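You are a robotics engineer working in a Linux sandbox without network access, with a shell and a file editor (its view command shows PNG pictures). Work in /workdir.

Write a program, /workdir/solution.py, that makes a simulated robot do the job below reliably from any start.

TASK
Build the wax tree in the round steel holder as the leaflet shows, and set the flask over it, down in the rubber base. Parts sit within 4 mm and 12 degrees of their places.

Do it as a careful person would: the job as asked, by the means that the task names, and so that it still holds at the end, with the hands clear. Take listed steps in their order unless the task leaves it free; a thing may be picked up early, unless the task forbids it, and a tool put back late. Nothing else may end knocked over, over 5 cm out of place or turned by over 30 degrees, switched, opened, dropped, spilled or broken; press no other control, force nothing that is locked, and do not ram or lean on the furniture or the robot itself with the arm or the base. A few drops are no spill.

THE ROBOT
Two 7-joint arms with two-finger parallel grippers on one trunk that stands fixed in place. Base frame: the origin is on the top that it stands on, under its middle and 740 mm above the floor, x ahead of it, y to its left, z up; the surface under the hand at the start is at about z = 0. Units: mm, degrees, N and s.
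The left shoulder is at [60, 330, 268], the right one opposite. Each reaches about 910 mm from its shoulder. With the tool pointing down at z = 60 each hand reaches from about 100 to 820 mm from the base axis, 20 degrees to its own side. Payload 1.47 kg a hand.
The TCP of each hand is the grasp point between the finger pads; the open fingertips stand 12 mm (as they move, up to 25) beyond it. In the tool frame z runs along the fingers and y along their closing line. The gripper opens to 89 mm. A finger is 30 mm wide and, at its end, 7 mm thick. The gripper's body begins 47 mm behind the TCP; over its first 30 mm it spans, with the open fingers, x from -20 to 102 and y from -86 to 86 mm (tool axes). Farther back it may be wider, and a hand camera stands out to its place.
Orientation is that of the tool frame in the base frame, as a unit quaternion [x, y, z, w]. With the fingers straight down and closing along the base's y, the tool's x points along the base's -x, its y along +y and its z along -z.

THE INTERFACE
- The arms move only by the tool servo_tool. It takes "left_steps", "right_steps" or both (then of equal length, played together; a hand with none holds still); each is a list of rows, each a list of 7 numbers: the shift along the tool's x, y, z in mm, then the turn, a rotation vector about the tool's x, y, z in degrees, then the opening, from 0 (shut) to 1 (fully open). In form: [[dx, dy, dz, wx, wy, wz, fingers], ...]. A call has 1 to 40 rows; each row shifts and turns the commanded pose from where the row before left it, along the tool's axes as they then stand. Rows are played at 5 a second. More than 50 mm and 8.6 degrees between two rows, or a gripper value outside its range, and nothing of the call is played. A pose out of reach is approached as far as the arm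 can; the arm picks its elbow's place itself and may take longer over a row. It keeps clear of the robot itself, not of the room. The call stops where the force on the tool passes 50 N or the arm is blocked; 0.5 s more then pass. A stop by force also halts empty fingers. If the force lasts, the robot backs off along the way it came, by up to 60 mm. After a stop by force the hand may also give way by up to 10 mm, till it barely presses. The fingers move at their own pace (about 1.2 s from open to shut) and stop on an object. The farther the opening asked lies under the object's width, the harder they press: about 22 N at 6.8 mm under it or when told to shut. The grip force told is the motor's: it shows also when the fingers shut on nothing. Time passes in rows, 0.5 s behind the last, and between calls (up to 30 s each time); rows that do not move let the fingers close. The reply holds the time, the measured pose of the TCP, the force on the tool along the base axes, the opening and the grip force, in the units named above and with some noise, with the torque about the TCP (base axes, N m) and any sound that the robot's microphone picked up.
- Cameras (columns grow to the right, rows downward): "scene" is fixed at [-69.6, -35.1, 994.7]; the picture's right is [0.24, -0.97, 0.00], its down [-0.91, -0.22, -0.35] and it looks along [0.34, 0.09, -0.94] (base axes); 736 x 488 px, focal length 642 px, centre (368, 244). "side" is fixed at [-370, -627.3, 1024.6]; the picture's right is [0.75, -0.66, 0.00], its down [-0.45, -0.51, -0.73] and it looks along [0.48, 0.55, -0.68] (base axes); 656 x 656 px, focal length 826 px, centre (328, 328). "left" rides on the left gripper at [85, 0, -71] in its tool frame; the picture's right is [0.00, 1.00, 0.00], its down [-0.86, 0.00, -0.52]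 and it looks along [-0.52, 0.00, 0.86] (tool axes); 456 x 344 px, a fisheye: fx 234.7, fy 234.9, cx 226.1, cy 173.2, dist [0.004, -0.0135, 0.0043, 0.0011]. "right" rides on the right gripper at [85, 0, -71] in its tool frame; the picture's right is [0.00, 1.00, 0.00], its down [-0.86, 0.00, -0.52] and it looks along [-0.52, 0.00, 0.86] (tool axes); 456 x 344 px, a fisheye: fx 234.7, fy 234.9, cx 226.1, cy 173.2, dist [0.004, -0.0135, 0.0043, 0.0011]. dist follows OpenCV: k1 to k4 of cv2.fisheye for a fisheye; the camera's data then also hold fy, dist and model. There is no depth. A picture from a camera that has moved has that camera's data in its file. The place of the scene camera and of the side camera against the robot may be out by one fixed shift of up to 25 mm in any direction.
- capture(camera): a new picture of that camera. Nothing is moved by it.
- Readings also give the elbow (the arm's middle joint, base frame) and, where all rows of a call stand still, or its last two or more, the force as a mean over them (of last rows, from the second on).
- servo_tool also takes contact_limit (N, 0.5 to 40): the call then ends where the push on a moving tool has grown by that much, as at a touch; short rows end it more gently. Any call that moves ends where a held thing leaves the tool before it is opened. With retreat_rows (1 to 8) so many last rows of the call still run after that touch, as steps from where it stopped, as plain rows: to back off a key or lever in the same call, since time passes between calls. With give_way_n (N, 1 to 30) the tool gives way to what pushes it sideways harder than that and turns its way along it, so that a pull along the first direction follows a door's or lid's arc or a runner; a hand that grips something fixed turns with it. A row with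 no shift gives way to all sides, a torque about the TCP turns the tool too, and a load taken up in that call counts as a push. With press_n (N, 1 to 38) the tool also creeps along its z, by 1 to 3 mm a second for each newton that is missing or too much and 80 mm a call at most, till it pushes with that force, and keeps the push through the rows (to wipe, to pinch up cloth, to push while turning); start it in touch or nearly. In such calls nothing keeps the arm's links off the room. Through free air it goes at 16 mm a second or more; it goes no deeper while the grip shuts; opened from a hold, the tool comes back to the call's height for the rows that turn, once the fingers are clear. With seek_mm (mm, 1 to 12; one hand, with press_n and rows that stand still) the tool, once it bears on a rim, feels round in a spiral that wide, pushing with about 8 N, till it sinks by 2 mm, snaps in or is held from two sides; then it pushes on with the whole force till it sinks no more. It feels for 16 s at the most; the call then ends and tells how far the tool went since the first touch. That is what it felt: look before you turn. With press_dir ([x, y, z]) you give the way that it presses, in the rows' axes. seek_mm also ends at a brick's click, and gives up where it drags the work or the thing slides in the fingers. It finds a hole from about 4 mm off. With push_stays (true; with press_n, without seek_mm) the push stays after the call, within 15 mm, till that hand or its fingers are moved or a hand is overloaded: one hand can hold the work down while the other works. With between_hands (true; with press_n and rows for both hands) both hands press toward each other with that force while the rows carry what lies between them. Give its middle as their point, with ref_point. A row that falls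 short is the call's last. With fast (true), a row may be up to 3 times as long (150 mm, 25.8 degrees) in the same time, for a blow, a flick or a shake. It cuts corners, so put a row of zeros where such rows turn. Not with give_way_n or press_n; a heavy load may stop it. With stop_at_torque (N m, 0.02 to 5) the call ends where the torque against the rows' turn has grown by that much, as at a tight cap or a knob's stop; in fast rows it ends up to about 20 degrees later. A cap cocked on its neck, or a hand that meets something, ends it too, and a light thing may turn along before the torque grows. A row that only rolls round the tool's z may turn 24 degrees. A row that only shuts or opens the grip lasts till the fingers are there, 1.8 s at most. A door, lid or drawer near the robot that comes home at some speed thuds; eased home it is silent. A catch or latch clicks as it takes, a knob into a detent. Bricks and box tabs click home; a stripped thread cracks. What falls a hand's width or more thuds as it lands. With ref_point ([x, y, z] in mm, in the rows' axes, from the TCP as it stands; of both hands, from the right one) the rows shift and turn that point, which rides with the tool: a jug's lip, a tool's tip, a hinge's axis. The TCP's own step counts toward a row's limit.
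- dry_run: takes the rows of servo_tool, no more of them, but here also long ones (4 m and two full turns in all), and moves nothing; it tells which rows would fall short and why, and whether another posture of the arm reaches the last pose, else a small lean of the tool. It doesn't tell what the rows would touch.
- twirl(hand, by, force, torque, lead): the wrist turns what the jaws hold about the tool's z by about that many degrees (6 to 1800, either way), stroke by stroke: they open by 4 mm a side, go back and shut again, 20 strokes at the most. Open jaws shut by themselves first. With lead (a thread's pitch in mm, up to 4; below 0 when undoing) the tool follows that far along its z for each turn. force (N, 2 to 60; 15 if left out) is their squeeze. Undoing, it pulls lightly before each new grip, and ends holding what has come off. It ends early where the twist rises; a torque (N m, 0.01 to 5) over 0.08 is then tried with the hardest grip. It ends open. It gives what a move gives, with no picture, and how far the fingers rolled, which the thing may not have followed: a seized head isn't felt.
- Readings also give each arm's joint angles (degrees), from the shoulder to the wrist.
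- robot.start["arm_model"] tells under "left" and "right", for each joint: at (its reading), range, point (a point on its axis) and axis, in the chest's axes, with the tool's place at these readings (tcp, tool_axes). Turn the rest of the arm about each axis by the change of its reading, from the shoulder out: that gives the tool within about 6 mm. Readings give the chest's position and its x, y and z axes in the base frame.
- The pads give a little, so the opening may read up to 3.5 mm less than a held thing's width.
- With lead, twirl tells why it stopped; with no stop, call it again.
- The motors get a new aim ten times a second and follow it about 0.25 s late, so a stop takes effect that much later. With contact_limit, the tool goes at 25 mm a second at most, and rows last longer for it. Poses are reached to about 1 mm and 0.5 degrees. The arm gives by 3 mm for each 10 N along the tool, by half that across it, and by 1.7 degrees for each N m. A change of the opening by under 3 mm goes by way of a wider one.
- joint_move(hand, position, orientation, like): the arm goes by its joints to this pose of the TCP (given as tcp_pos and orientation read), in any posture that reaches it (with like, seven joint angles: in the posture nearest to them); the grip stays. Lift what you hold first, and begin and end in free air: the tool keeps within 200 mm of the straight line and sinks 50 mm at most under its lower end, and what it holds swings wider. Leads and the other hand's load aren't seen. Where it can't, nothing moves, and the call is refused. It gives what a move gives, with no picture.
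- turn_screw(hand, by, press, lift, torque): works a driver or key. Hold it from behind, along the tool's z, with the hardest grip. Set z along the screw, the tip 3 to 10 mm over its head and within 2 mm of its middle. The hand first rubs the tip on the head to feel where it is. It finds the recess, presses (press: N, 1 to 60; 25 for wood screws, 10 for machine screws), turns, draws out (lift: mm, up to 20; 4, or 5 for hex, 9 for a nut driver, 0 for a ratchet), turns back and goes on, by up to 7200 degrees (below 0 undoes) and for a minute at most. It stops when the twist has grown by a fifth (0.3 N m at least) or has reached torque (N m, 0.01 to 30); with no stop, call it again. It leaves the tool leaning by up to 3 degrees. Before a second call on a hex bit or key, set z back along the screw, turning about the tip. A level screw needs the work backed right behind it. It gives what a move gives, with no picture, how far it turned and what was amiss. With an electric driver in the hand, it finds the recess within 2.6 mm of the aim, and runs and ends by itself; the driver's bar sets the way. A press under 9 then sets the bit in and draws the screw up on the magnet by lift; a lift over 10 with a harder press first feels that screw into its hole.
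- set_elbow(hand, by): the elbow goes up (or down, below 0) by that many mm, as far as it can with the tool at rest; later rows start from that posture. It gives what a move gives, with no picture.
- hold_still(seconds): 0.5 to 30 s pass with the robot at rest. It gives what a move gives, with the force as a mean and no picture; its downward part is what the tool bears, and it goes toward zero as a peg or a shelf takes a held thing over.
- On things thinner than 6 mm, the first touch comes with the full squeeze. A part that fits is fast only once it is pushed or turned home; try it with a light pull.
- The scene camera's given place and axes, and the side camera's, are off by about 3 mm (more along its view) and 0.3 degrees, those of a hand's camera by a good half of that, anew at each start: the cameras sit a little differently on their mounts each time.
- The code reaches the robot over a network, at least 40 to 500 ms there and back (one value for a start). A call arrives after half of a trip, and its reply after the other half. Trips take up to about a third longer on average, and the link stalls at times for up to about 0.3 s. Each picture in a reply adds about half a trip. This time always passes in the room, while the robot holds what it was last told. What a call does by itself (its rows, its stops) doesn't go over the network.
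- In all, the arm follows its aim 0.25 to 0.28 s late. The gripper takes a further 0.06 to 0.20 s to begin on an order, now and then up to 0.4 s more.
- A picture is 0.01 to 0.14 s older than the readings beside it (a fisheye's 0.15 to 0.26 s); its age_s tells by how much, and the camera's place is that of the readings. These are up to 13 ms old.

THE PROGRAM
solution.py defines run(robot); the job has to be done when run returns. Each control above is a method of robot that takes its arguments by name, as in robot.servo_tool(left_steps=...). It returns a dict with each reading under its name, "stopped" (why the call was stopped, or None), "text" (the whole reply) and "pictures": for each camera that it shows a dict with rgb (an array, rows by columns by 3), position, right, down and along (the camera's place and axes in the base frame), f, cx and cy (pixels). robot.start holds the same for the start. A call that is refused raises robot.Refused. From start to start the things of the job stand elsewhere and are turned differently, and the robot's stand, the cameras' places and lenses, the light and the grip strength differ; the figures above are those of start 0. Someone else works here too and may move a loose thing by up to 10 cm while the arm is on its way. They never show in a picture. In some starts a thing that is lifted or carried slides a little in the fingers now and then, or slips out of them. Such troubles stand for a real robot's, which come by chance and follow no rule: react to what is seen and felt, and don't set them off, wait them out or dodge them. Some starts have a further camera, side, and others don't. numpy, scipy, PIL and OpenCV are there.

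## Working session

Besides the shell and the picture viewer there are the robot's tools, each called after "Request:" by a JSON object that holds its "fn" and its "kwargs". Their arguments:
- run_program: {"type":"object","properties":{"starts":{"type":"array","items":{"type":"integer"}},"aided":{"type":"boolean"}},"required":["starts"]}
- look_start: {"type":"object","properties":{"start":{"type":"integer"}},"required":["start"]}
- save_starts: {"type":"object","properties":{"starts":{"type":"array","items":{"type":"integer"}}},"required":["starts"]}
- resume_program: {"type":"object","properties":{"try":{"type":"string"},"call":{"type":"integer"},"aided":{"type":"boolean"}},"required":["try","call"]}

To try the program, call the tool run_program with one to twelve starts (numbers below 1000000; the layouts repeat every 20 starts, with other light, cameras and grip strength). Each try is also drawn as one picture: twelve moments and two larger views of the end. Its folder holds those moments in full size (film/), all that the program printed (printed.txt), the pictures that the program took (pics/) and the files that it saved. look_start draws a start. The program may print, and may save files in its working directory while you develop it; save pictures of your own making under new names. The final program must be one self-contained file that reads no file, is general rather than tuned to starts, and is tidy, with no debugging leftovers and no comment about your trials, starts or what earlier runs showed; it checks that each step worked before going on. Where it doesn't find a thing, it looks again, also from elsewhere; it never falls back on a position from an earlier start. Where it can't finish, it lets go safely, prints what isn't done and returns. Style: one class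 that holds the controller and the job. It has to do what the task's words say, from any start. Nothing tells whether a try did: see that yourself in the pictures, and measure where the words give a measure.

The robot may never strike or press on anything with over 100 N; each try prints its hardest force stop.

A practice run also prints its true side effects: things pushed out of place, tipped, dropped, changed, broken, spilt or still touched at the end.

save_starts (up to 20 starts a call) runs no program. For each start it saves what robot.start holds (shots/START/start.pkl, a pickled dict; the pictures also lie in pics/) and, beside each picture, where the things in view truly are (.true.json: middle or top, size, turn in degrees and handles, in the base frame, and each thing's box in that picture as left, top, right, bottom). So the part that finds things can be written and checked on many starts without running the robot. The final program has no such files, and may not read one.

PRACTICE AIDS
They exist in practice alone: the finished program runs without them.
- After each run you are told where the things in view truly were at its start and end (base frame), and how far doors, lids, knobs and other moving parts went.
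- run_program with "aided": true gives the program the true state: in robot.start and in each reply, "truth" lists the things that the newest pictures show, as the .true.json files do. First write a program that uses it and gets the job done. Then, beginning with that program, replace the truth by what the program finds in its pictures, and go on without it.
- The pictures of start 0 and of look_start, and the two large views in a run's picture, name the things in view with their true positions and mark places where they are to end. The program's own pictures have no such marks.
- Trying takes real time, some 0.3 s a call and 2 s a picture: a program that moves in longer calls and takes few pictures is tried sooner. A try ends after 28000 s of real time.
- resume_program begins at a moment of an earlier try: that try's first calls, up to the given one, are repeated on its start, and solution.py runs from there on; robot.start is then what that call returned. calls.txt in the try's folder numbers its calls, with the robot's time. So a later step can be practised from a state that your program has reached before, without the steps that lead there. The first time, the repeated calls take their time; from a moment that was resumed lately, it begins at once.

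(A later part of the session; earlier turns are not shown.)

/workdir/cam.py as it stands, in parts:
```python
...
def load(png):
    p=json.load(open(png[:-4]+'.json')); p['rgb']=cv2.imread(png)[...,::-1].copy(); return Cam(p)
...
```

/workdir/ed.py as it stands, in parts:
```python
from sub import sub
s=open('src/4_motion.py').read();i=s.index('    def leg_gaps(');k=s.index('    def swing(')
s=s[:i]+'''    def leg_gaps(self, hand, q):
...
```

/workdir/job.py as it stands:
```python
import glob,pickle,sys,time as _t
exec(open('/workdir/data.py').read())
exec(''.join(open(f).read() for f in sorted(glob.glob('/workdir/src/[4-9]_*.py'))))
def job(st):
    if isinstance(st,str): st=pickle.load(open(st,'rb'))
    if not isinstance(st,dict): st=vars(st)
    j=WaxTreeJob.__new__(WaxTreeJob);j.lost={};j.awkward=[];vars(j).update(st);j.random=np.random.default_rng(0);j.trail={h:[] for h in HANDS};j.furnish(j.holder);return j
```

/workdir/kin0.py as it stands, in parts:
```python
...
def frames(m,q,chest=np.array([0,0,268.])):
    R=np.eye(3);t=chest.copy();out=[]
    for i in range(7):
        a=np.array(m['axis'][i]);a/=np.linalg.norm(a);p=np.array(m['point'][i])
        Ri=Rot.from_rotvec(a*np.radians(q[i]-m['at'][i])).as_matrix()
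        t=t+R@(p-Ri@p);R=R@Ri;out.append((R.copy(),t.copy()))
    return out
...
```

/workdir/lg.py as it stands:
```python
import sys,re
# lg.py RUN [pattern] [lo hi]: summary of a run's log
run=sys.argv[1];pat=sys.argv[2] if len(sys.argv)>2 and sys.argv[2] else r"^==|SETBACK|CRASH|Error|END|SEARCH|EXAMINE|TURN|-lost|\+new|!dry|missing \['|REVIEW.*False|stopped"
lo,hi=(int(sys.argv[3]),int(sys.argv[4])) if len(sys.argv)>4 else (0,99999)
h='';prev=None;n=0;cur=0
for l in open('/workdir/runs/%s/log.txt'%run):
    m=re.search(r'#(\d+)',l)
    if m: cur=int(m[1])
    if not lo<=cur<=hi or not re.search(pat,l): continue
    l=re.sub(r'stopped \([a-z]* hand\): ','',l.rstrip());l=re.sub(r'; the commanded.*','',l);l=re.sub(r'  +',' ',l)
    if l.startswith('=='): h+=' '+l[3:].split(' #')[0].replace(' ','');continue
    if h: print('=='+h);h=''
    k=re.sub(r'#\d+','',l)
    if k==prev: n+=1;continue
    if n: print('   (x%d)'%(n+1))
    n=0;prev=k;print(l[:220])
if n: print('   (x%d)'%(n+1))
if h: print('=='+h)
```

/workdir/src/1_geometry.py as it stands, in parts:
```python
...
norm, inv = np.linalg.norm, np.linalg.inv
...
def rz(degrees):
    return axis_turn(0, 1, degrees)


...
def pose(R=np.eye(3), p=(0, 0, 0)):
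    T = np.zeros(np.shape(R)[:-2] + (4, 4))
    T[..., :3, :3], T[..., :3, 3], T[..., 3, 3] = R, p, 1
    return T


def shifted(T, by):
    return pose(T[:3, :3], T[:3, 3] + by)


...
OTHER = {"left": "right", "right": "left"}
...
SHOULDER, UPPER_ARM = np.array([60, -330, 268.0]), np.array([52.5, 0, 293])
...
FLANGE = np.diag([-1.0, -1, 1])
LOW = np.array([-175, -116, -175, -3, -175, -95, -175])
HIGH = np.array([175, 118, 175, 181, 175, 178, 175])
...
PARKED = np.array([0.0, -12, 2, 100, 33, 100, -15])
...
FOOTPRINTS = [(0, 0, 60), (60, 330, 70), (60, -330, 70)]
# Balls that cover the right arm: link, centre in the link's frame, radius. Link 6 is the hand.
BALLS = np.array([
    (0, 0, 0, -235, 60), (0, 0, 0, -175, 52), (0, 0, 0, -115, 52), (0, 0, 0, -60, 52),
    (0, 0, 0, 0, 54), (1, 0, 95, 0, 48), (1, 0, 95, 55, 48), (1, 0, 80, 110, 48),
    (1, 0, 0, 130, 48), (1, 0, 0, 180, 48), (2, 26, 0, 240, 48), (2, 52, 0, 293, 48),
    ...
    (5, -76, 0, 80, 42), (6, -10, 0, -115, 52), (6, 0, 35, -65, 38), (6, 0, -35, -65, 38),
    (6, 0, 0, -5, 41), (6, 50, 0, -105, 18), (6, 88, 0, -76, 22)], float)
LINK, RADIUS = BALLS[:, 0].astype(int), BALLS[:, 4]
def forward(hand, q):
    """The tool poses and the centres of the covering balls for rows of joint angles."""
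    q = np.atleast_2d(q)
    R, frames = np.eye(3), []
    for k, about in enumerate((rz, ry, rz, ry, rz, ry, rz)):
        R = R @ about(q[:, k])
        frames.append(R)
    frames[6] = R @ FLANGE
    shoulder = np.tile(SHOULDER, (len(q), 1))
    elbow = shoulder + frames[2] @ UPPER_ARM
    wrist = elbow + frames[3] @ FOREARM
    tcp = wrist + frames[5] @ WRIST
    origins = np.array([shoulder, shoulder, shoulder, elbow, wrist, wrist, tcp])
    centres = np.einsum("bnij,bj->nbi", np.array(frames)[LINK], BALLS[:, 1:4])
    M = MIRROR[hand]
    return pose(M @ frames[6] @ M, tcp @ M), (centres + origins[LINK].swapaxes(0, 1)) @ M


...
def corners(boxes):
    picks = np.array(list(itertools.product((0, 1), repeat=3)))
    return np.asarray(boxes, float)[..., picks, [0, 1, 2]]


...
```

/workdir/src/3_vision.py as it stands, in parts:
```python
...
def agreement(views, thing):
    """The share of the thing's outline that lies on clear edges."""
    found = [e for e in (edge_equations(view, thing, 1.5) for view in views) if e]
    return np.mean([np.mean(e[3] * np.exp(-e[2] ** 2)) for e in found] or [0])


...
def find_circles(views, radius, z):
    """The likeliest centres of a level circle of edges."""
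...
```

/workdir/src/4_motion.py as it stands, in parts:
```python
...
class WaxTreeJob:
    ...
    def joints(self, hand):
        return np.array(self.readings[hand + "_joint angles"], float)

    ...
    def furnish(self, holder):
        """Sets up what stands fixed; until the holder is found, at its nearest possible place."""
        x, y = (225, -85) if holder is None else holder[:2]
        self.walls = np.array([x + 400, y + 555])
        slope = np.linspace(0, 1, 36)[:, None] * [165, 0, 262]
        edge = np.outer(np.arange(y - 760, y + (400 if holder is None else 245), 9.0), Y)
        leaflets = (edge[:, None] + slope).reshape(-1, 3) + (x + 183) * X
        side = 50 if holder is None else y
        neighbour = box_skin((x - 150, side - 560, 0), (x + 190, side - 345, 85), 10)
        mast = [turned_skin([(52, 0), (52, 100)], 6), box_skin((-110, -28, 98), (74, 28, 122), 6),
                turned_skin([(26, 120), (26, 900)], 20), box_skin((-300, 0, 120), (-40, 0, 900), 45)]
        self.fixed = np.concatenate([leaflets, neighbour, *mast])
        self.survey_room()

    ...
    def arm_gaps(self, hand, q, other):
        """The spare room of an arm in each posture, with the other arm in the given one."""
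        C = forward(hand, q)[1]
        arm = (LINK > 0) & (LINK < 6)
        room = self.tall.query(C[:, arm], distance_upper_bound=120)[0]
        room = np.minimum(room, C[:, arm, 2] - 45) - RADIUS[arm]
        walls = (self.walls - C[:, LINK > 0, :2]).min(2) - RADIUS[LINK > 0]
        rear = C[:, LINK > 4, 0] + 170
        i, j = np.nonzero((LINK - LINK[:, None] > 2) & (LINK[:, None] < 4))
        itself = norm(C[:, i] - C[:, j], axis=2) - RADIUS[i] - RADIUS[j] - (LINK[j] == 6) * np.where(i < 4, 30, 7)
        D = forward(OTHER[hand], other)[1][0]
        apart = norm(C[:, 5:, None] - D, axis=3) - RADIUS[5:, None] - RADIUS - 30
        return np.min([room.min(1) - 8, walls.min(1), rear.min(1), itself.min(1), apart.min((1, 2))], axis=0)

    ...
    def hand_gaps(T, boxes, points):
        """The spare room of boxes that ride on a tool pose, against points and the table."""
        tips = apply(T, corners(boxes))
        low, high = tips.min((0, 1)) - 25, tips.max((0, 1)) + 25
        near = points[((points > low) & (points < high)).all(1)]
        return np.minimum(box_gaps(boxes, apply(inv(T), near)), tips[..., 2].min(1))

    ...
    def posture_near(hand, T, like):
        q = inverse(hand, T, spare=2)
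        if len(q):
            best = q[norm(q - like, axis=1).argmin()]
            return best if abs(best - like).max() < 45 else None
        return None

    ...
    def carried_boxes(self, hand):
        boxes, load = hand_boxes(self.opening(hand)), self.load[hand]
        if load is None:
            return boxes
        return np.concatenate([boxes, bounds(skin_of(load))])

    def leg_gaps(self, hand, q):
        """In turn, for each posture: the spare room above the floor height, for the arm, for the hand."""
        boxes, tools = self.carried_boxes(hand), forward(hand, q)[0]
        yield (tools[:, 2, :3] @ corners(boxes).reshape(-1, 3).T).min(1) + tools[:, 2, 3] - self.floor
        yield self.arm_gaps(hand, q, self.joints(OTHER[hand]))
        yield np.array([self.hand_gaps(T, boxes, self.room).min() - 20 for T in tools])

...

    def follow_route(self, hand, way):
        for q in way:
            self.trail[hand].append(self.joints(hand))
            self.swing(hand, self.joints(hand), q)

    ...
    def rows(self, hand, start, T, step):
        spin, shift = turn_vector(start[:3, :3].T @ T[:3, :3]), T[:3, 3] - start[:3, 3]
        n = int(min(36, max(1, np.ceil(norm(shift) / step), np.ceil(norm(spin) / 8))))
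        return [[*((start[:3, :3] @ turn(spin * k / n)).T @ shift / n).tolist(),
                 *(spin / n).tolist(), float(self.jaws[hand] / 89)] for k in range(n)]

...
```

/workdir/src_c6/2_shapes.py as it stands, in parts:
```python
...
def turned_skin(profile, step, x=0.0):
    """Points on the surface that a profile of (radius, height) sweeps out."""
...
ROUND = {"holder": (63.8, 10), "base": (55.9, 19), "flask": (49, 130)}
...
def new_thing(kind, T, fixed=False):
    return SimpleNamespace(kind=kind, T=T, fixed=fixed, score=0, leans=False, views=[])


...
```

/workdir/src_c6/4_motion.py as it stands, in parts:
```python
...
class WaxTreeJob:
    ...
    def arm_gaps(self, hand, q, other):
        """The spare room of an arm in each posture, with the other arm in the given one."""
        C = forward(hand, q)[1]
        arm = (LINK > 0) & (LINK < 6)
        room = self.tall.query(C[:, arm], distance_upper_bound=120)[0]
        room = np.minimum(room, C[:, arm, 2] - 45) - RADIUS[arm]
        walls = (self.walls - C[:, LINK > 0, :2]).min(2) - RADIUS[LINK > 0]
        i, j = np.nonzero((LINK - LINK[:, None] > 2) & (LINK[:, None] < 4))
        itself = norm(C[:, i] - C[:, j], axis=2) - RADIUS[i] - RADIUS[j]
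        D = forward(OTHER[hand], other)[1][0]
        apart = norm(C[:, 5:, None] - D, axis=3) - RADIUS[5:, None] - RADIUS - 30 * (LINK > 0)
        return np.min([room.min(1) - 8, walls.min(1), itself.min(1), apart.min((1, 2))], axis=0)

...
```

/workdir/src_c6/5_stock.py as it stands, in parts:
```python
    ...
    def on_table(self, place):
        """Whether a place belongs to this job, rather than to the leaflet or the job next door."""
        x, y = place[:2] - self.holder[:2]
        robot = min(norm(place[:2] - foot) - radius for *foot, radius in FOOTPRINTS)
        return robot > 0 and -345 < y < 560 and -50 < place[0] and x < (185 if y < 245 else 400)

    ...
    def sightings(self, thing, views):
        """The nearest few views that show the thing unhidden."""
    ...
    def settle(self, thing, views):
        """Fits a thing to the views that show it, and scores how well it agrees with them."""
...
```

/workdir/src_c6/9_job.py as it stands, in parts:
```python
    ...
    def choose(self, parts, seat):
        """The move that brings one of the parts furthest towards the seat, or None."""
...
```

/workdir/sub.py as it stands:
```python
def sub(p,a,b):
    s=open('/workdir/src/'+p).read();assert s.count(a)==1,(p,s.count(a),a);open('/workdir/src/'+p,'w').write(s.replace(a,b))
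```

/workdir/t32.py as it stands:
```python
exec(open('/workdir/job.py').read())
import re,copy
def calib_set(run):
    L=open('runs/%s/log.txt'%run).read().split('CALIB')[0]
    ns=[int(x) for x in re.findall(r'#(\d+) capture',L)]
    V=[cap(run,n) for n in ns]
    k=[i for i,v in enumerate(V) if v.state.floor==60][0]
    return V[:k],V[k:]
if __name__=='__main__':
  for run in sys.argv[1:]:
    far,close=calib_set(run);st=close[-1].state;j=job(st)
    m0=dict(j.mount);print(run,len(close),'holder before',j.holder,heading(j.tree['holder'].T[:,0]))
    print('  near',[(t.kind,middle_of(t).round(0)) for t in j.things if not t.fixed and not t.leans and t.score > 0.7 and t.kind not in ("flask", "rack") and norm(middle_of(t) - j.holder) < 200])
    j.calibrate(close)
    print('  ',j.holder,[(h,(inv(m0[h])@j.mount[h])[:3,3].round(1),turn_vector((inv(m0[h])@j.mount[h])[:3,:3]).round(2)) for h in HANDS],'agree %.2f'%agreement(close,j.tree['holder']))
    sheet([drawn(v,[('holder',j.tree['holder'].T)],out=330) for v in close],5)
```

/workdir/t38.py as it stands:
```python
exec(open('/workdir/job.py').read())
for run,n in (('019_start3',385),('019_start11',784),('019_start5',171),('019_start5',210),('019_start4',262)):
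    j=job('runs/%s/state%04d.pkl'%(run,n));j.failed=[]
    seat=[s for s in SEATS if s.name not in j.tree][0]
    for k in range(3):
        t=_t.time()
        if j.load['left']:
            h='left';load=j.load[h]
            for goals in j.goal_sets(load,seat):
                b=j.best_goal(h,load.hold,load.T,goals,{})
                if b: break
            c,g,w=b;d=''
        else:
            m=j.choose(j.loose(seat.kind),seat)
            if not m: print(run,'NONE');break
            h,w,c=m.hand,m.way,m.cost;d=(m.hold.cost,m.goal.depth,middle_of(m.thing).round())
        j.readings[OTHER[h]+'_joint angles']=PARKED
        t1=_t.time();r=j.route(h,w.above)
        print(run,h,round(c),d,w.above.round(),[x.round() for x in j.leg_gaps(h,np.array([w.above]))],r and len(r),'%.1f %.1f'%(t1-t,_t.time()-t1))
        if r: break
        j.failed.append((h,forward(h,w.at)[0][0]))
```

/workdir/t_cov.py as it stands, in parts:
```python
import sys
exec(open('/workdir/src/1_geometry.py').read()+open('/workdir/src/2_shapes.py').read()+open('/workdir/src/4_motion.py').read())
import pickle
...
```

```bash
cd /workdir && python - <<'E'
from sub import sub
sub('1_geometry.py','''    (0, 0, 0, -235, 60), (0, 0, 0, -175, 52), (0, 0, 0, -115, 52), (0, 0, 0, -60, 52),
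''','''    (0, 16, 0, -208, 63), (0, 16, 0, -160, 63), (0, 16, 0, -112, 63), (0, 0, 0, -60, 52),
''')
sub('1_geometry.py','(6, 0, 0, -5, 41)','(6, 0, 0, 3, 36)')
sub('1_geometry.py','''    frames[6] = R @ FLANGE
''','''    frames[0], frames[6] = rz(np.zeros(len(q))), R @ FLANGE
''')
sub('1_geometry.py','Link 6 is the hand.','Link 0 is its foot, link 6 the hand.')
sub('4_motion.py',''' - (LINK[j] == 6) * np.where(i < 4, 30, 7)''',''' - 6 * (LINK[i] > 0) * (LINK[j] == 6)''')
sub('4_motion.py','''- RADIUS[5:, None] - RADIUS - 30
''','''- RADIUS[5:, None] - RADIUS - 30 * (LINK > 0)
''')
sub('4_motion.py','''        self.fixed = np.concatenate([leaflets, neighbour, *mast])''','''        feet = [turned_skin([(65, 0), (65, 14), (50, 14)], 6) + SHOULDER * [1, side, 0] for side in (1, -1)]
        self.fixed = np.concatenate([leaflets, neighbour, *mast, *feet])''')
E
cat > t34.py <<'E'
exec(open('/workdir/job.py').read())
R=pickle.load(open('runs/020_start0/R.pkl','rb'));j=job('runs/019_start0/state0075.pkl');rows=[]
for r in R:
    if r[0]=='servo': continue
    h,a,b,got,o,st,op=r
    rows.append((round(j.arm_gaps(h,b,PARKED)[0]),'R' if got is None else 'o' if abs(got-b).max()<15 else 'D'))
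rows.sort();print(' '.join('%d%s'%r for r in rows if r[0]<15 or r[1]!='o'))
E
python t34.py;python t39.py runs/019_start11/state0784.pkl 53 232 | sed 's/np.int64//g' | head -4; OMP_NUM_THREADS=1 python t38.py
```

```text
-40o -30o -25o -23R -20R -19R -16R -16R -14R -14R -14R -13R -12R -12R -12R -10R -9R -9o -9o -7R -7R -7R -6R -6o -5R -5o -4R -4o -3R -3R -3o -3o -3o -3o -2o -2o -1R -1o 0R 0R 0R 0R 0o 0o 0o 1o 1o 1o 2o 2o 2o 2o 3o 3o 3o 4o 4o 4o 5o 6o 6o 6o 7R 7R 7o 7o 7o 8o 8o 8o 8o 9R 9o 9o 9o 10R 11o 12o 13o 14o 15R 16R
left 47 tilt 28 lean to -114 cam -114 tight 0 gap 24 room 26(22) self -6(0,28) apart 223((17), (5)) [ -95.   26. -155.  174.    7.   58.  -15.]
left 40 tilt 35 lean to -114 cam 66 tight 0 gap 10 room 10(22) self -19(2,30) apart 149((14), (5)) [   0.   95.   90.  160.  -64.  117. -126.]
left 40 tilt 35 lean to -114 cam -114 tight 0 gap 10 room 10(22) self -5(0,28) apart 149((14), (5)) [  0.  95.  90. 160. -64. 117.  54.]
right 47 tilt 28 lean to -114 cam -114 tight 0 gap -3 room -3(17) self 86(15,25) apart -6((23), (0)) [-130.  -92.  -90.  106.   60.  -91.   90.]
019_start3 left 211 (30, 5.2, array([137., 249.,   4.])) [ 76. -29.  11. 172. -14.  72. -21.] [array([-2.]), array([6.]), array([38.])] 1 2.4 0.1
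019_start11 left 168 (47, 0, array([ 53., 232.,  22.])) [ 96. -38.  11. 171.   1.  74. -12.] [array([12.]), array([17.]), array([52.])] 2 7.3 2.3
019_start5 left 165 (76, 7, array([  5., 201.,  13.])) [ 94. -24.  40. 162.   2.  73. -24.] [array([7.]), array([21.]), array([47.])] None 4.1 2.4
019_start5 left 222 (76, 7, array([  5., 201.,  13.])) [ 49. -29.  40. 164.  30.  80.   3.] [array([7.]), array([12.]), array([24.])] 2 4.2 0.1
019_start5 left 352 (40, 0, array([-11., 205.,   6.])) [124. -31.  28. 171.  -7.  66. -33.] [array([-1.]), array([1.]), array([39.])] None 7.1 2.3
019_start5 left 387 (40, 0, array([-11., 205.,   6.])) [  58.   -1.   -9.  167. -144.  -45.   14.] [array([-1.]), array([3.]), array([39.])] 3 8.0 4.0
019_start4 left 167  [ 89. -30.  29. 172. -34.  55. -45.] [array([2.]), array([1.]), array([1.])] None 0.8 2.3
019_start4 left 218  [  22.  -70.   82.  157. -145.  -46.   64.] [array([2.]), array([3.]), array([17.])] None 1.1 1.6
019_start4 left 297  [ 89. -30.  29. 172. -34.  55. -45.] [array([2.]), array([1.]), array([1.])] None 0.9 2.5
```

```bash
cd /workdir && python - <<'E'
s=open('src/4_motion.py').read()
a=s.index('    def leg_gaps(');b=s.index('    def follow_route(')
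new='''    def spare_room(self, hand, q):
        """For each posture in turn: the room above the floor height, for the arm, and for the hand."""
        boxes, tools = self.carried_boxes(hand), forward(hand, q)[0]
        above = (tools[:, 2, :3] @ corners(boxes).reshape(-1, 3).T).min(1) + tools[:, 2, 3] - self.floor
        for T, height, gap in zip(tools, above, self.arm_gaps(hand, q, self.joints(OTHER[hand]))):
            yield height, gap, self.hand_gaps(T, boxes, self.room).min() - 20

    def advance_to(self, hand, a, b, ends):
        """The farthest free posture on the straight way from a to b; less room is asked near the ends."""
        length = norm(np.diff(forward(hand, np.linspace(a, b, 9))[1], axis=0), axis=2).max(1).sum()
        q = np.linspace(a, b, int(length / 18) + 3)
        away = norm(forward(hand, q)[1][:, None, LINK == 6] - ends.centres[:, LINK == 6], axis=3).max(2)
        asked = np.minimum(0, (ends.gaps + away[..., None] / 10 - 2).min(1))
        for k, gaps in enumerate(self.spare_room(hand, q)):
            if (gaps < asked[k]).any():
                return q[max(0, k - 2)]
        return b

    def waypoints(self, hand, trees):
        """Postures for two trees to grow towards in turn: over their roots first, then at random."""
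        roots = [tree[0][0] for tree in trees]
        for lift, root in itertools.product((45, 110, 190), roots):
            yield self.posture_near(hand, shifted(forward(hand, root)[0][0], lift * Z), root)
        for q in (PARKED, *self.trail[hand][-3:]):
            yield from (q, q)
        for tree in 250 * trees:
            mixed = np.choose(self.random.integers(3, size=7), [*roots, PARKED])
            centre = tree[self.random.integers(len(tree))][-1] if self.random.random() < 0.6 else mixed
            yield np.clip(self.random.normal(centre, self.random.uniform(8, 35)), LOW + 5, HIGH - 5)

    def route(self, hand, goal):
        """Postures that lead freely from the present one to the goal, or None."""
        both = np.array([self.joints(hand), goal])
        ends = SimpleNamespace(centres=forward(hand, both)[1], gaps=np.array(list(self.spare_room(hand, both))))

        def grow(tree, target):
            branch = min(tree, key=lambda way: norm(way[-1] - target))
            q = self.advance_to(hand, branch[-1], target, ends)
            if q is target or abs(q - branch[-1]).max() > 2:
                tree.append([*branch, q])
                return q
            return None

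        trees = [[both[0]]], [[goal]]
        for k, target in enumerate(itertools.chain([both[0]], self.waypoints(hand, trees))):
            reached = None if target is None else grow(trees[1 - k % 2], target)
            if reached is not None and grow(trees[k % 2], reached) is reached:
                return self.shortened(hand, trees[0][-1] + trees[1][-1][-2::-1], ends)
        return None

    def shortened(self, hand, way, ends):
        """The postures of a way without the first and those that can be passed by."""
        if len(way) == 1:
            return []
        for k in range(len(way) - 1, 0, -1):
            if k == 1 or self.advance_to(hand, way[0], way[k], ends) is way[k]:
                return [way[k], *self.shortened(hand, way[k:], ends)]

'''
s=s[:a]+new+s[b:]
open('src/4_motion.py','w').write(s)
E
sed -i 's/\[x.round() for x in j.leg_gaps(h,np.array(\[w.above\]))\]/np.round(next(j.spare_room(h,np.array([w.above]))))/' t38.py; OMP_NUM_THREADS=1 python t38.py
```

```text
019_start3 left 211 (30, 5.2, array([137., 249.,   4.])) [ 76. -29.  11. 172. -14.  72. -21.] [-2.  6. 38.] 1 3.4 0.2
019_start11 left 168 (47, 0, array([ 53., 232.,  22.])) [ 96. -38.  11. 171.   1.  74. -12.] [12. 17. 52.] 2 8.8 1.3
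019_start5 left 165 (76, 7, array([  5., 201.,  13.])) [ 94. -24.  40. 162.   2.  73. -24.] [ 7. 21. 47.] 4 5.2 5.6
019_start5 left 352 (40, 0, array([-11., 205.,   6.])) [124. -31.  28. 171.  -7.  66. -33.] [-1.  1. 39.] 4 8.6 4.8
019_start4 left 167  [ 89. -30.  29. 172. -34.  55. -45.] [2. 1. 1.] 4 1.0 1.0
```

```bash
cd /workdir && for s in 0 2 3 4 5 6 7 8 9 10 11 12; do echo "$s $(grep -m1 '^  flask' runs/019_start$s/log.txt) $(grep 'PICK.*flask' runs/019_start$s/log.txt | tail -1 | cut -c1-70) base: $(grep -A25 'INSERT.*rubber' runs/019_start$s/log.txt | grep -m1 LETGO| sed 's/.*off//') flask: $(grep -A25 'INSERT.*flask' runs/019_start$s/log.txt | grep -m1 LETGO| sed 's/.*off//')"; done; python lg.py 019_start8 | sed -n '/flask/,$p' | cut -c1-150 | head -50
```

```text
0   flask[461.7 310.8  65. ] y1 t0 s0.82 PICK #841 left flask[460.5 309.   65. ] y4 t0 s0.76 tilt 0 cost 32 hol base:  [-0.2 -0.4 -0.1] flask:  [ 0.4  0.7 -0.5]
2   flask[352.9 331.5  65. ] y3 t0 s0.81 PICK #884 left flask[354.  327.7  65. ] y4 t0 s0.92 tilt 0 cost 31 hol base:  [0.5 0.4 0.1] flask:  [-0.7  0.1  0.8]
3   flask[505.3 334.6  65. ] y-1 t0 s0.60  base:  [ 0.1 -0.1  0.2] flask: 
4   flask[371.7 318.4  65. ] y3 t0 s0.75  base:  [0.6 0.2 0.1] flask: 
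5   flask[516.8 288.   65. ] y-5 t0 s0.72  base:  flask: 
6   flask[382.9 346.   65. ] y-1 t0 s0.86 PICK #1136 left flask[383.7 343.7  65. ] y-4 t0 s0.88 tilt 0 cost 18 h base:  [ 0.7 -0.1  0.5] flask:  [ 0.  -0.6  0.1]
7   flask[477.4 404.9  65. ] y6 t0 s0.80 PICK #897 left flask[479.2 403.5  65. ] y11 t0 s0.72 tilt 0 cost 38 ho base:  [-0.2  0.8 -0.1] flask:  [ 1.5  0.2 -0.2]
8   flask[  5.6 213.7  65. ] y6 t0 s0.75 PICK #965 left flask[581.7 398.   65. ] y-1 t0 s0.90 tilt 0 cost 36 ho base:  [-0.4  0.9  0.2] flask:  [ 1.2 -0.5 -0.1]
9   flask[500.8 386.8  65. ] y-1 t0 s0.68 PICK #791 left flask[538.5 427.3  65. ] y-2 t0 s0.88 tilt 0 cost 32 ho base:  [-0.1 -0.3 -0. ] flask:  [-0.1  0.5  0.2]
10   flask[483.9 432.   65. ] y1 t0 s0.87 PICK #752 left flask[483.9 432.   65. ] y1 t0 s0.87 tilt 0 cost 42 hol base:  [-0.1  0.2 -0.1] flask:  [-0.3 -0.1  0.4]
11   flask[374.  390.7  65. ] y-0 t0 s0.85  base:  [ 0.7 -0.5 -0. ] flask: 
12   flask[309.3 448.8  65. ] y-0 t0 s0.91  base:  flask: 
== rubberbase shorttrunk lowerrunner signet1 signet2 signet3 signet4 signet5 longtrunk upperrunner band1 band2 band3 band4 band5 heart flask
 -lost #798 flask[ 4.2 213.4 65. ] y3 t0 s0.60
SETBACK #798 flask the flask has moved
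SEARCH #799 ['flask']
 #808 1175s joint l [ -0.6 198.2 146.3] F [ 0.1 -0.9 -0.1] w 88.6 [129 -65 -15 173 -12 81 16] !DEV like [129 -79 -25 175 -19 88 55] the arm was blocke
 +new #808 flask[-15.2 107.6 65. ] y3 t0 s0.51
EXAMINE #808 flask[-15.2 107.6 65. ] y3 t0 s0.51
 #813 1186s joint l [ 5.4 187.7 159.7] F [-0.2 -0.2 -0.3] w 88.6 [126 -64 -17 170 -12 82 17] !DEV like [ 0 -12 2 100 33 100 -15] the arm was blocked
 +new #826 flask[454.2 -91.4 65. ] y2 t0 s0.51
EXAMINE #826 flask[454.2 -91.4 65. ] y2 t0 s0.51
 +new #844 flask[161. -38.8 65. ] y-2 t0 s0.58
EXAMINE #844 flask[161. -38.8 65. ] y-2 t0 s0.58
 +new #853 flask[417.7 78. 65. ] y-2 t0 s0.58
 -lost #857 flask[417.2 78. 65. ] y-3 t0 s0.60
SETBACK #857 flask the flask has moved
SEARCH #858 ['flask']
 +new #869 flask[276.3 104.3 65. ] y1 t0 s0.62
EXAMINE #869 flask[276.3 104.3 65. ] y1 t0 s0.62
 +new #889 flask[466.1 -64.6 65. ] y-3 t0 s0.60
EXAMINE #889 flask[466.1 -64.6 65. ] y-3 t0 s0.60
 +new #904 flask[116.4 -47.9 65. ] y2 t0 s0.70
EXAMINE #904 flask[116.4 -47.9 65. ] y2 t0 s0.70
 +new #916 flask[34.9 81.5 65. ] y1 t0 s0.78
EXAMINE #916 flask[34.9 81.5 65. ] y1 t0 s0.78
 +new #926 flask[235.1 37.7 65. ] y1 t0 s0.54
 -lost #931 flask[239.9 36.6 65. ] y3 t0 s0.60
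SETBACK #931 flask the flask has moved
SEARCH #932 ['flask']
 +new #956 flask[503.4 75.6 65. ] y2 t0 s0.55
EXAMINE #956 flask[503.4 75.6 65. ] y2 t0 s0.55
 +new #965 flask[581.7 398. 65. ] y-1 t0 s0.90
END 1475s #1001 cpu 179
```

```bash
cd /workdir && cat > t42.py <<'E'
exec(open('/workdir/t32.py').read().split("if __name__")[0])
for run in sys.argv[1:]:
    far,close=calib_set(run);st=close[-1].state;j=job(st);j.things=[t for t in j.things if t.kind in('holder','block')]
    out=[]
    for kind in ('flask','base'):
      for p in find_circles(far,*ROUND[kind]):
        t=new_thing(kind,pose(p=p));j.settle(t,far);V=j.sightings(t,far)
        if t.score>0.45 and j.on_table(t.T[:3,3]): out.append('%s(%d,%d) s%.2f a%.2f n%d'%(kind[0],*t.T[:2,3],t.score,agreement(V,t),len(V)))
    print(run[4:],' | '.join(out))
E
OMP_NUM_THREADS=1 python t42.py 019_start{0,2,3,4,5,6,7,8,9,10,11,12}
```

```text
start0 f(461,310) s0.82 a0.56 n4 | f(150,370) s0.48 a0.16 n4 | b(403,-259) s0.96 a0.76 n3
start2 f(352,331) s0.81 a0.58 n4 | f(146,375) s0.49 a0.13 n4 | b(411,-262) s0.96 a0.58 n3
start3 f(505,334) s0.60 a0.63 n2 | f(149,370) s0.50 a0.15 n4 | f(400,-292) s0.59 a0.31 n3 | b(398,-287) s0.92 a0.73 n3
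start4 f(371,318) s0.75 a0.52 n4 | b(322,-281) s0.96 a0.62 n4
start5 f(516,287) s0.72 a0.56 n2 | f(-16,124) s0.62 a0.09 n2 | f(151,365) s0.46 a0.15 n4 | b(317,-268) s0.94 a0.77 n4
start6 f(382,346) s0.86 a0.55 n4 | b(400,-218) s0.98 a0.85 n4
start7 f(477,404) s0.80 a0.60 n1 | b(445,-256) s0.97 a0.59 n3
start8 f(5,213) s0.75 a0.13 n3 | f(362,-244) s0.58 a0.10 n3 | b(322,-207) s0.94 a0.74 n4
start9 f(500,386) s0.68 a0.67 n1 | f(140,387) s0.45 a0.18 n4 | b(420,-218) s0.98 a0.66 n4
start10 f(483,431) s0.87 a0.65 n1 | b(364,-171) s0.98 a0.65 n4
start11 f(373,390) s0.85 a0.47 n4 | f(9,135) s0.62 a0.12 n3 | b(349,-176) s0.98 a0.71 n4
start12 f(309,448) s0.91 a0.54 n3 | f(7,214) s0.74 a0.12 n3 | b(438,-200) s0.98 a0.64 n4 | b(306,456) s0.51 a0.27 n4
```

```bash
cd /workdir && python lg.py 019_start9 . 745 830 | grep -v capture | cut -c1-170; python lg.py 019_start6 . 1130 1175 | grep -v -E 'capture|servo' | cut -c1-170
```

```text
 #745 1137s joint l [336.7 -20.9 198.3] F [-0.4 0.3 -0.8] w 5.7 [ 44 -2 8 124 0 58 -38]
 INSERT #745 heart left yaw 90 lean 0
 GAUGE #747 1 heart agree 0.35 dfoot [ 0.5 -0. -0. ] drot [ 0.1 -0.9 -0. ]
 slid 0.66
 REFIT #747 upper runner [0.6 0.5] yaw -35.6 -> -35.8 agree 0.61
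 #749 1141s servo l [336.9 -19.9 153.8] F [-0.1 0.7 -0.1] w 5.7 L4
 #750 1146s servo l [337.1 -20.2 143. ] F [-0.2 -0.9 0.2] w 5.7 L3.0 TOUCH
 LETGO foot [337.2 -20.4 90.1] off [-0. 0.1 -0. ]
 #751 1147s servo l [337.1 -20.2 143. ] F [-0.2 0.6 -0.1] w 11.9 L
 #752 1149s servo l [337. -20.1 198.1] F [1.5 0.4 0.7] w 11.9 L
 #753 1151s servo l [337. -20. 197.7] F [-0.2 0.8 -0.2] w 50.3 L
 REFIT #755 heart [-0.6 1.1] yaw 90.2 -> 89.9 agree 0.63
 CONFIRM #755 heart ['0.94']
 #756 1154s joint l [338.1 -8.5 195.4] F [ 0.7 -1. 0.5] w 50.3 [ 44 2 9 119 -6 67 -33]
 #757 1156s servo l [338.2 -8.5 195.4] F [ 0.4 0.3 -0.3] w 88.8 L
 #760 1160s joint l [348.6 -20.6 195.2] F [ 0.9 0.1 -0.6] w 88.8 [ 44 -5 10 130 -10 49 -120]
 #763 1166s joint l [326. -18.8 195.4] F [ 0. -0.5 0.4] w 88.8 [ 37 1 12 121 8 65 46] !DEV like [ 3 1 46 121 7 65 46]
 REFIT #765 upper runner [-0.2 -0.1] yaw -35.8 -> -35.6 agree 0.49
 CONFIRM #765 band 1 ['0.97', '0.96', '0.97']
 CONFIRM #765 band 2 ['0.96', '0.96', '0.95']
 CONFIRM #765 band 3 ['0.97', '0.96', '0.97']
 CONFIRM #765 band 4 ['0.92', '0.96', '0.96']
 CONFIRM #765 band 5 ['0.98', '0.97', '0.97']
 CONFIRM #765 heart ['0.95', '0.95', '0.96']
REVIEW #765 True [('upper runner', 0), ('band 1', 1), ('band 2', 1), ('band 3', -1), ('band 4', -1), ('band 5', -1), ('heart', 0)]
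== flask
PICK #765 left flask[500.8 386.8 65. ] y-1 t0 s0.68 tilt 0 cost 34 hold 0 seat
 #766 1171s servo l [325.9 -18.9 195.4] F [ 0.2 -0.6 -0.6] w 50.0 L
 #767 1174s joint l [461.6 359.6 180.7] F [-0.3 -0.5 -0.7] w 50.0 [ 13 -10 -16 135 -3 54 -56]
 #771 1177s servo l [461.6 359.1 180.5] F [0.9 0.1 0.6] w 12.4 L
 #772 1179s servo l [460.8 359.6 144.2] F [ 0. 0.9 -1.6] w 12.4 L4
 #773 1181s servo l [460.2 359.5 126.1] F [0.1 0.7 0.4] w 12.4 L3
 #774 1182s servo l [460.4 359.4 126.3] F [ 0.7 -0.7 0.1] w 4.7 L
 #775 1184s servo l [460.4 358.7 184. ] F [ 0.3 -0.9 0.8] w 4.7 L
 got w 4.7 (4.4) flask[500. 386.1 65. ] y-2 t0 s0.88
 #776 1186s joint l [460.8 358.5 180.5] F [0.3 0.1 0. ] w 0.0 [ 12 -10 -16 136 -3 54 -58] !DEV like [ 30 -10 -3 120 -1 70 -27] the held thing left the tool
SETBACK #776 flask the left arm was stopped on its way
 #778 1188s servo l [460.6 358.7 221.4] F [-0.4 0.3 0.2] w 0.0 L
SEARCH #778 ['flask']
 #779 1190s joint l [515.6 370. 153.4] F [-4. -2.1 16.4] w 0.0 [ -6 7 4 121 -10 58 -48]
 #780 1194s servo l [515.7 370.3 154. ] F [-0.6 0. -0.2] w 88.8 L
 #783 1198s joint l [485.5 373. 144.8] F [-0.1 0.3 0.9] w 88.8 [ -7 -6 3 141 -9 37 -140]
 #786 1203s joint l [513.9 397.6 144.3] F [ 0.2 -0.2 0.2] w 88.8 [ 9 11 -20 117 9 62 21]
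 +new #788 flask[538.5 427.3 65. ] y-2 t0 s0.88
PICK #788 left flask[538.5 427.3 65. ] y-2 t0 s0.88 tilt 0 cost 35 hold 0 seat
 #789 1209s servo l [517.6 397.1 151.1] F [ 2.3 -1. 9.8] w 51.2 L
 #790 1210s joint l [513. 399.4 151. ] F [0.5 0.6 3.2] w 49.8 [ 8 10 -19 118 6 62 13] !DEV like [ 11 -2 -22 128 -1 54 -84] the held thing left the tool
SETBACK #790 flask the left arm was stopped on its way
PICK #791 left flask[538.5 427.3 65. ] y-2 t0 s0.88 tilt 0 cost 32 hold 0 seat
 #792 1215s joint l [492. 414.1 179.9] F [-0.3 -0.2 0.1] w 49.8 [ 5 -2 -16 128 -1 54 -84]
 #796 1218s servo l [492.2 413.8 180.2] F [-0.9 0.1 0.4] w 11.9 L
 #797 1220s servo l [487. 422.4 144.9] F [-0.5 0.1 -0.2] w 11.9 L4
 #798 1221s servo l [488.6 422. 144.9] F [-0.6 0.8 -0.5] w 11.9 L
 #799 1223s servo l [489. 422.1 125.3] F [-0.3 0.4 0.1] w 11.9 L3
 #800 1225s servo l [489. 421.9 125.4] F [ 0.3 -0.2 -1.1] w 4.9 L
 #801 1227s servo l [488.5 422. 181.2] F [-0.8 -0.7 -3.5] w 4.9 L
 got w 4.9 (4.4) flask[534.7 433.3 65. ] y-5 t0 s0.90
 #802 1229s joint l [470.6 156.5 403.3] F [ 0.8 -0.3 -4.2] w 4.9 [ 30 -4 -7 93 0 92 -42]
 #803 1231s joint l [297.1 -49.9 274.2] F [ 0.5 -0.2 -4.4] w 4.9 [ 44 -6 13 116 1 70 3]
 INSERT #803 flask left yaw 18 lean 0
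 GAUGE #805 1 flask agree 0.60 dfoot [0.3 1.8 0. ] drot [-0.4 0.1 -0.7]
 slid 1.33
 #807 1238s servo l [296.8 -49.3 150. ] F [ 0.3 -0.5 -3.6] w 4.9 L4
 #808 1241s servo l [297.6 -49.2 147.1] F [ 0.9 -0.1 -3.8] w 4.9 L3.0 TOUCH
 #809 1242s servo l [298.1 -49.2 146.6] F [ 0. 0.1 -1.9] w 4.9 L5.0 TOUCH
 #810 1244s servo l [297.9 -49.3 146.6] F [ 0.6 0.4 -1.9] w 4.9 L8.0 TOUCH
 #811 1245s servo l [296.8 -49.6 134.2] F [-3.6 5.4 9.7] w 4.9 L20.0
 LETGO foot [335.8 -20.4 9.2] off [-0.1 0.5 0.2]
 #812 1248s servo l [296.5 -49.6 134.2] F [ 0.4 -0.4 0.1] w 11.9 L
 #813 1250s servo l [297.1 -49.1 183.2] F [ 0.3 0.3 -0.3] w 11.9 L
 #814 1251s servo l [297.2 -49.1 183. ] F [ 0.7 -0.1 1. ] w 50.0 L
 REFIT #816 flask [-1.4 0.8] yaw 18.1 -> 19.2 agree 0.53
 CONFIRM #816 flask ['0.81']
 #817 1256s joint l [369.5 -11.2 200.1] F [ 0.3 -0.2 -0.3] w 50.0 [ 36 4 8 116 9 65 54]
 #818 1258s servo l [369.2 -11.4 199.9] F [ 0.3 -0.2 -0.1] w 88.8 L
 #821 1263s joint l [320.1 -48.8 199.7] F [0.8 0.8 0.9] w 88.8 [ 40 3 20 118 -11 64 -57]
 #824 1269s joint l [328.4 12.6 200. ] F [ 0.3 -1.1 -0.3] w 88.8 [ 47 -14 1 140 7 46 146]
 REFIT #826 flask [ 0.5 -0.7] yaw 19.2 -> 24.6 agree 0.52
 CONFIRM #826 flask ['0.83', '0.82', '0.82']
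REVIEW #826 True []
 #827 1275s joint l [424.4 176.6 440.4] F [ 0.7 0.4 -1.1] w 88.8 [ 2 -12 0 100 33 100 -14]
END 1275s #827 cpu 119
 #1131 1717s joint l [279.1 -15. 189.9] F [-0.5 0.7 -0.2] w 88.6 [ 34 -3 20 125 7 66 29]
 #1134 1722s joint l [295.2 -25.9 190.2] F [ 0.4 -0.3 0.5] w 88.6 [ 58 -11 1 138 -8 46 -138]
 REFIT #1136 upper runner [ 0.2 -1.5] yaw -179.9 -> 179.0 agree 0.23
 CONFIRM #1136 band 1 ['0.97', '0.94', '0.94']
 CONFIRM #1136 band 2 ['0.94', '0.94', '0.94']
 CONFIRM #1136 band 3 ['0.89', '0.97', '0.93']
 CONFIRM #1136 band 4 ['0.96', '0.83', '0.95']
 CONFIRM #1136 band 5 ['0.95', '0.89', '0.85']
 CONFIRM #1136 heart ['0.96', '0.95', '0.87']
REVIEW #1136 True [('upper runner', -1), ('band 1', -2), ('band 2', 6), ('band 3', -2), ('band 4', 5), ('band 5', 0), ('heart', 0)]
== flask
PICK #1136 left flask[383.7 343.7 65. ] y-4 t0 s0.88 tilt 0 cost 18 hold 0 seat
 #1138 1728s joint l [395.1 297.6 179.5] F [ 0.7 -0.9 1. ] w 50.1 [ 14 -23 -8 148 -4 55 -157]
 got w 4.7 (4.4) flask[385.9 344.1 65. ] y-4 t0 s0.89
 #1147 1742s joint l [405.7 119.7 276.4] F [ 0.7 -0.5 -3.6] w 4.7 [ 37 -14 -5 124 -2 70 -131]
 #1148 1743s joint l [303.1 -65.4 274.5] F [ 0.1 0.4 -4.3] w 4.7 [ 59 -3 0 112 0 70 -104]
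 INSERT #1148 flask left yaw 0 lean 0
 GAUGE #1150 1 flask agree 0.46 dfoot [ 0.8 -4.3 -0.1] drot [ 2.6 1. -2.4]
 slid 1.30
 LETGO foot [289.2 -20.2 9.1] off [ 0. -0.6 0.1]
 REFIT #1162 flask [2.1 0.5] yaw 0.1 -> -1.7 agree 0.38
 CONFIRM #1162 flask ['0.80']
 #1163 1769s joint l [256.1 -37.4 194.5] F [-0.2 -0.5 -0.4] w 50.1 [ 60 -8 7 131 -11 57 -82]
 #1167 1775s joint l [304.8 -51.2 194.1] F [ 0.4 0.1 -0.2] w 88.9 [ 53 6 5 114 -2 70 -5]
 #1170 1778s joint l [424.5 176.7 440. ] F [-0.3 0. 0.4] w 88.9 [ 1 -12 1 100 33 100 -15]
 #1171 1780s joint r [299.6 13.2 201.1] F [0.4 0.3 0.3] w 50.4 [ 33 0 24 120 -2 70 -13]
 REFIT #1174 flask [-1.4 -0.4] yaw -1.7 -> 4.2 agree 0.40
 CONFIRM #1174 flask ['0.79', '0.84', '0.84']
REVIEW #1174 True []
 #1175 1785s joint r [ 424.8 -177.2 440.2] F [ 0.1 -0.5 -0.4] w 88.8 [ 1 -12 1 100 33 100 -15]
END 1785s #1175 cpu 215
```

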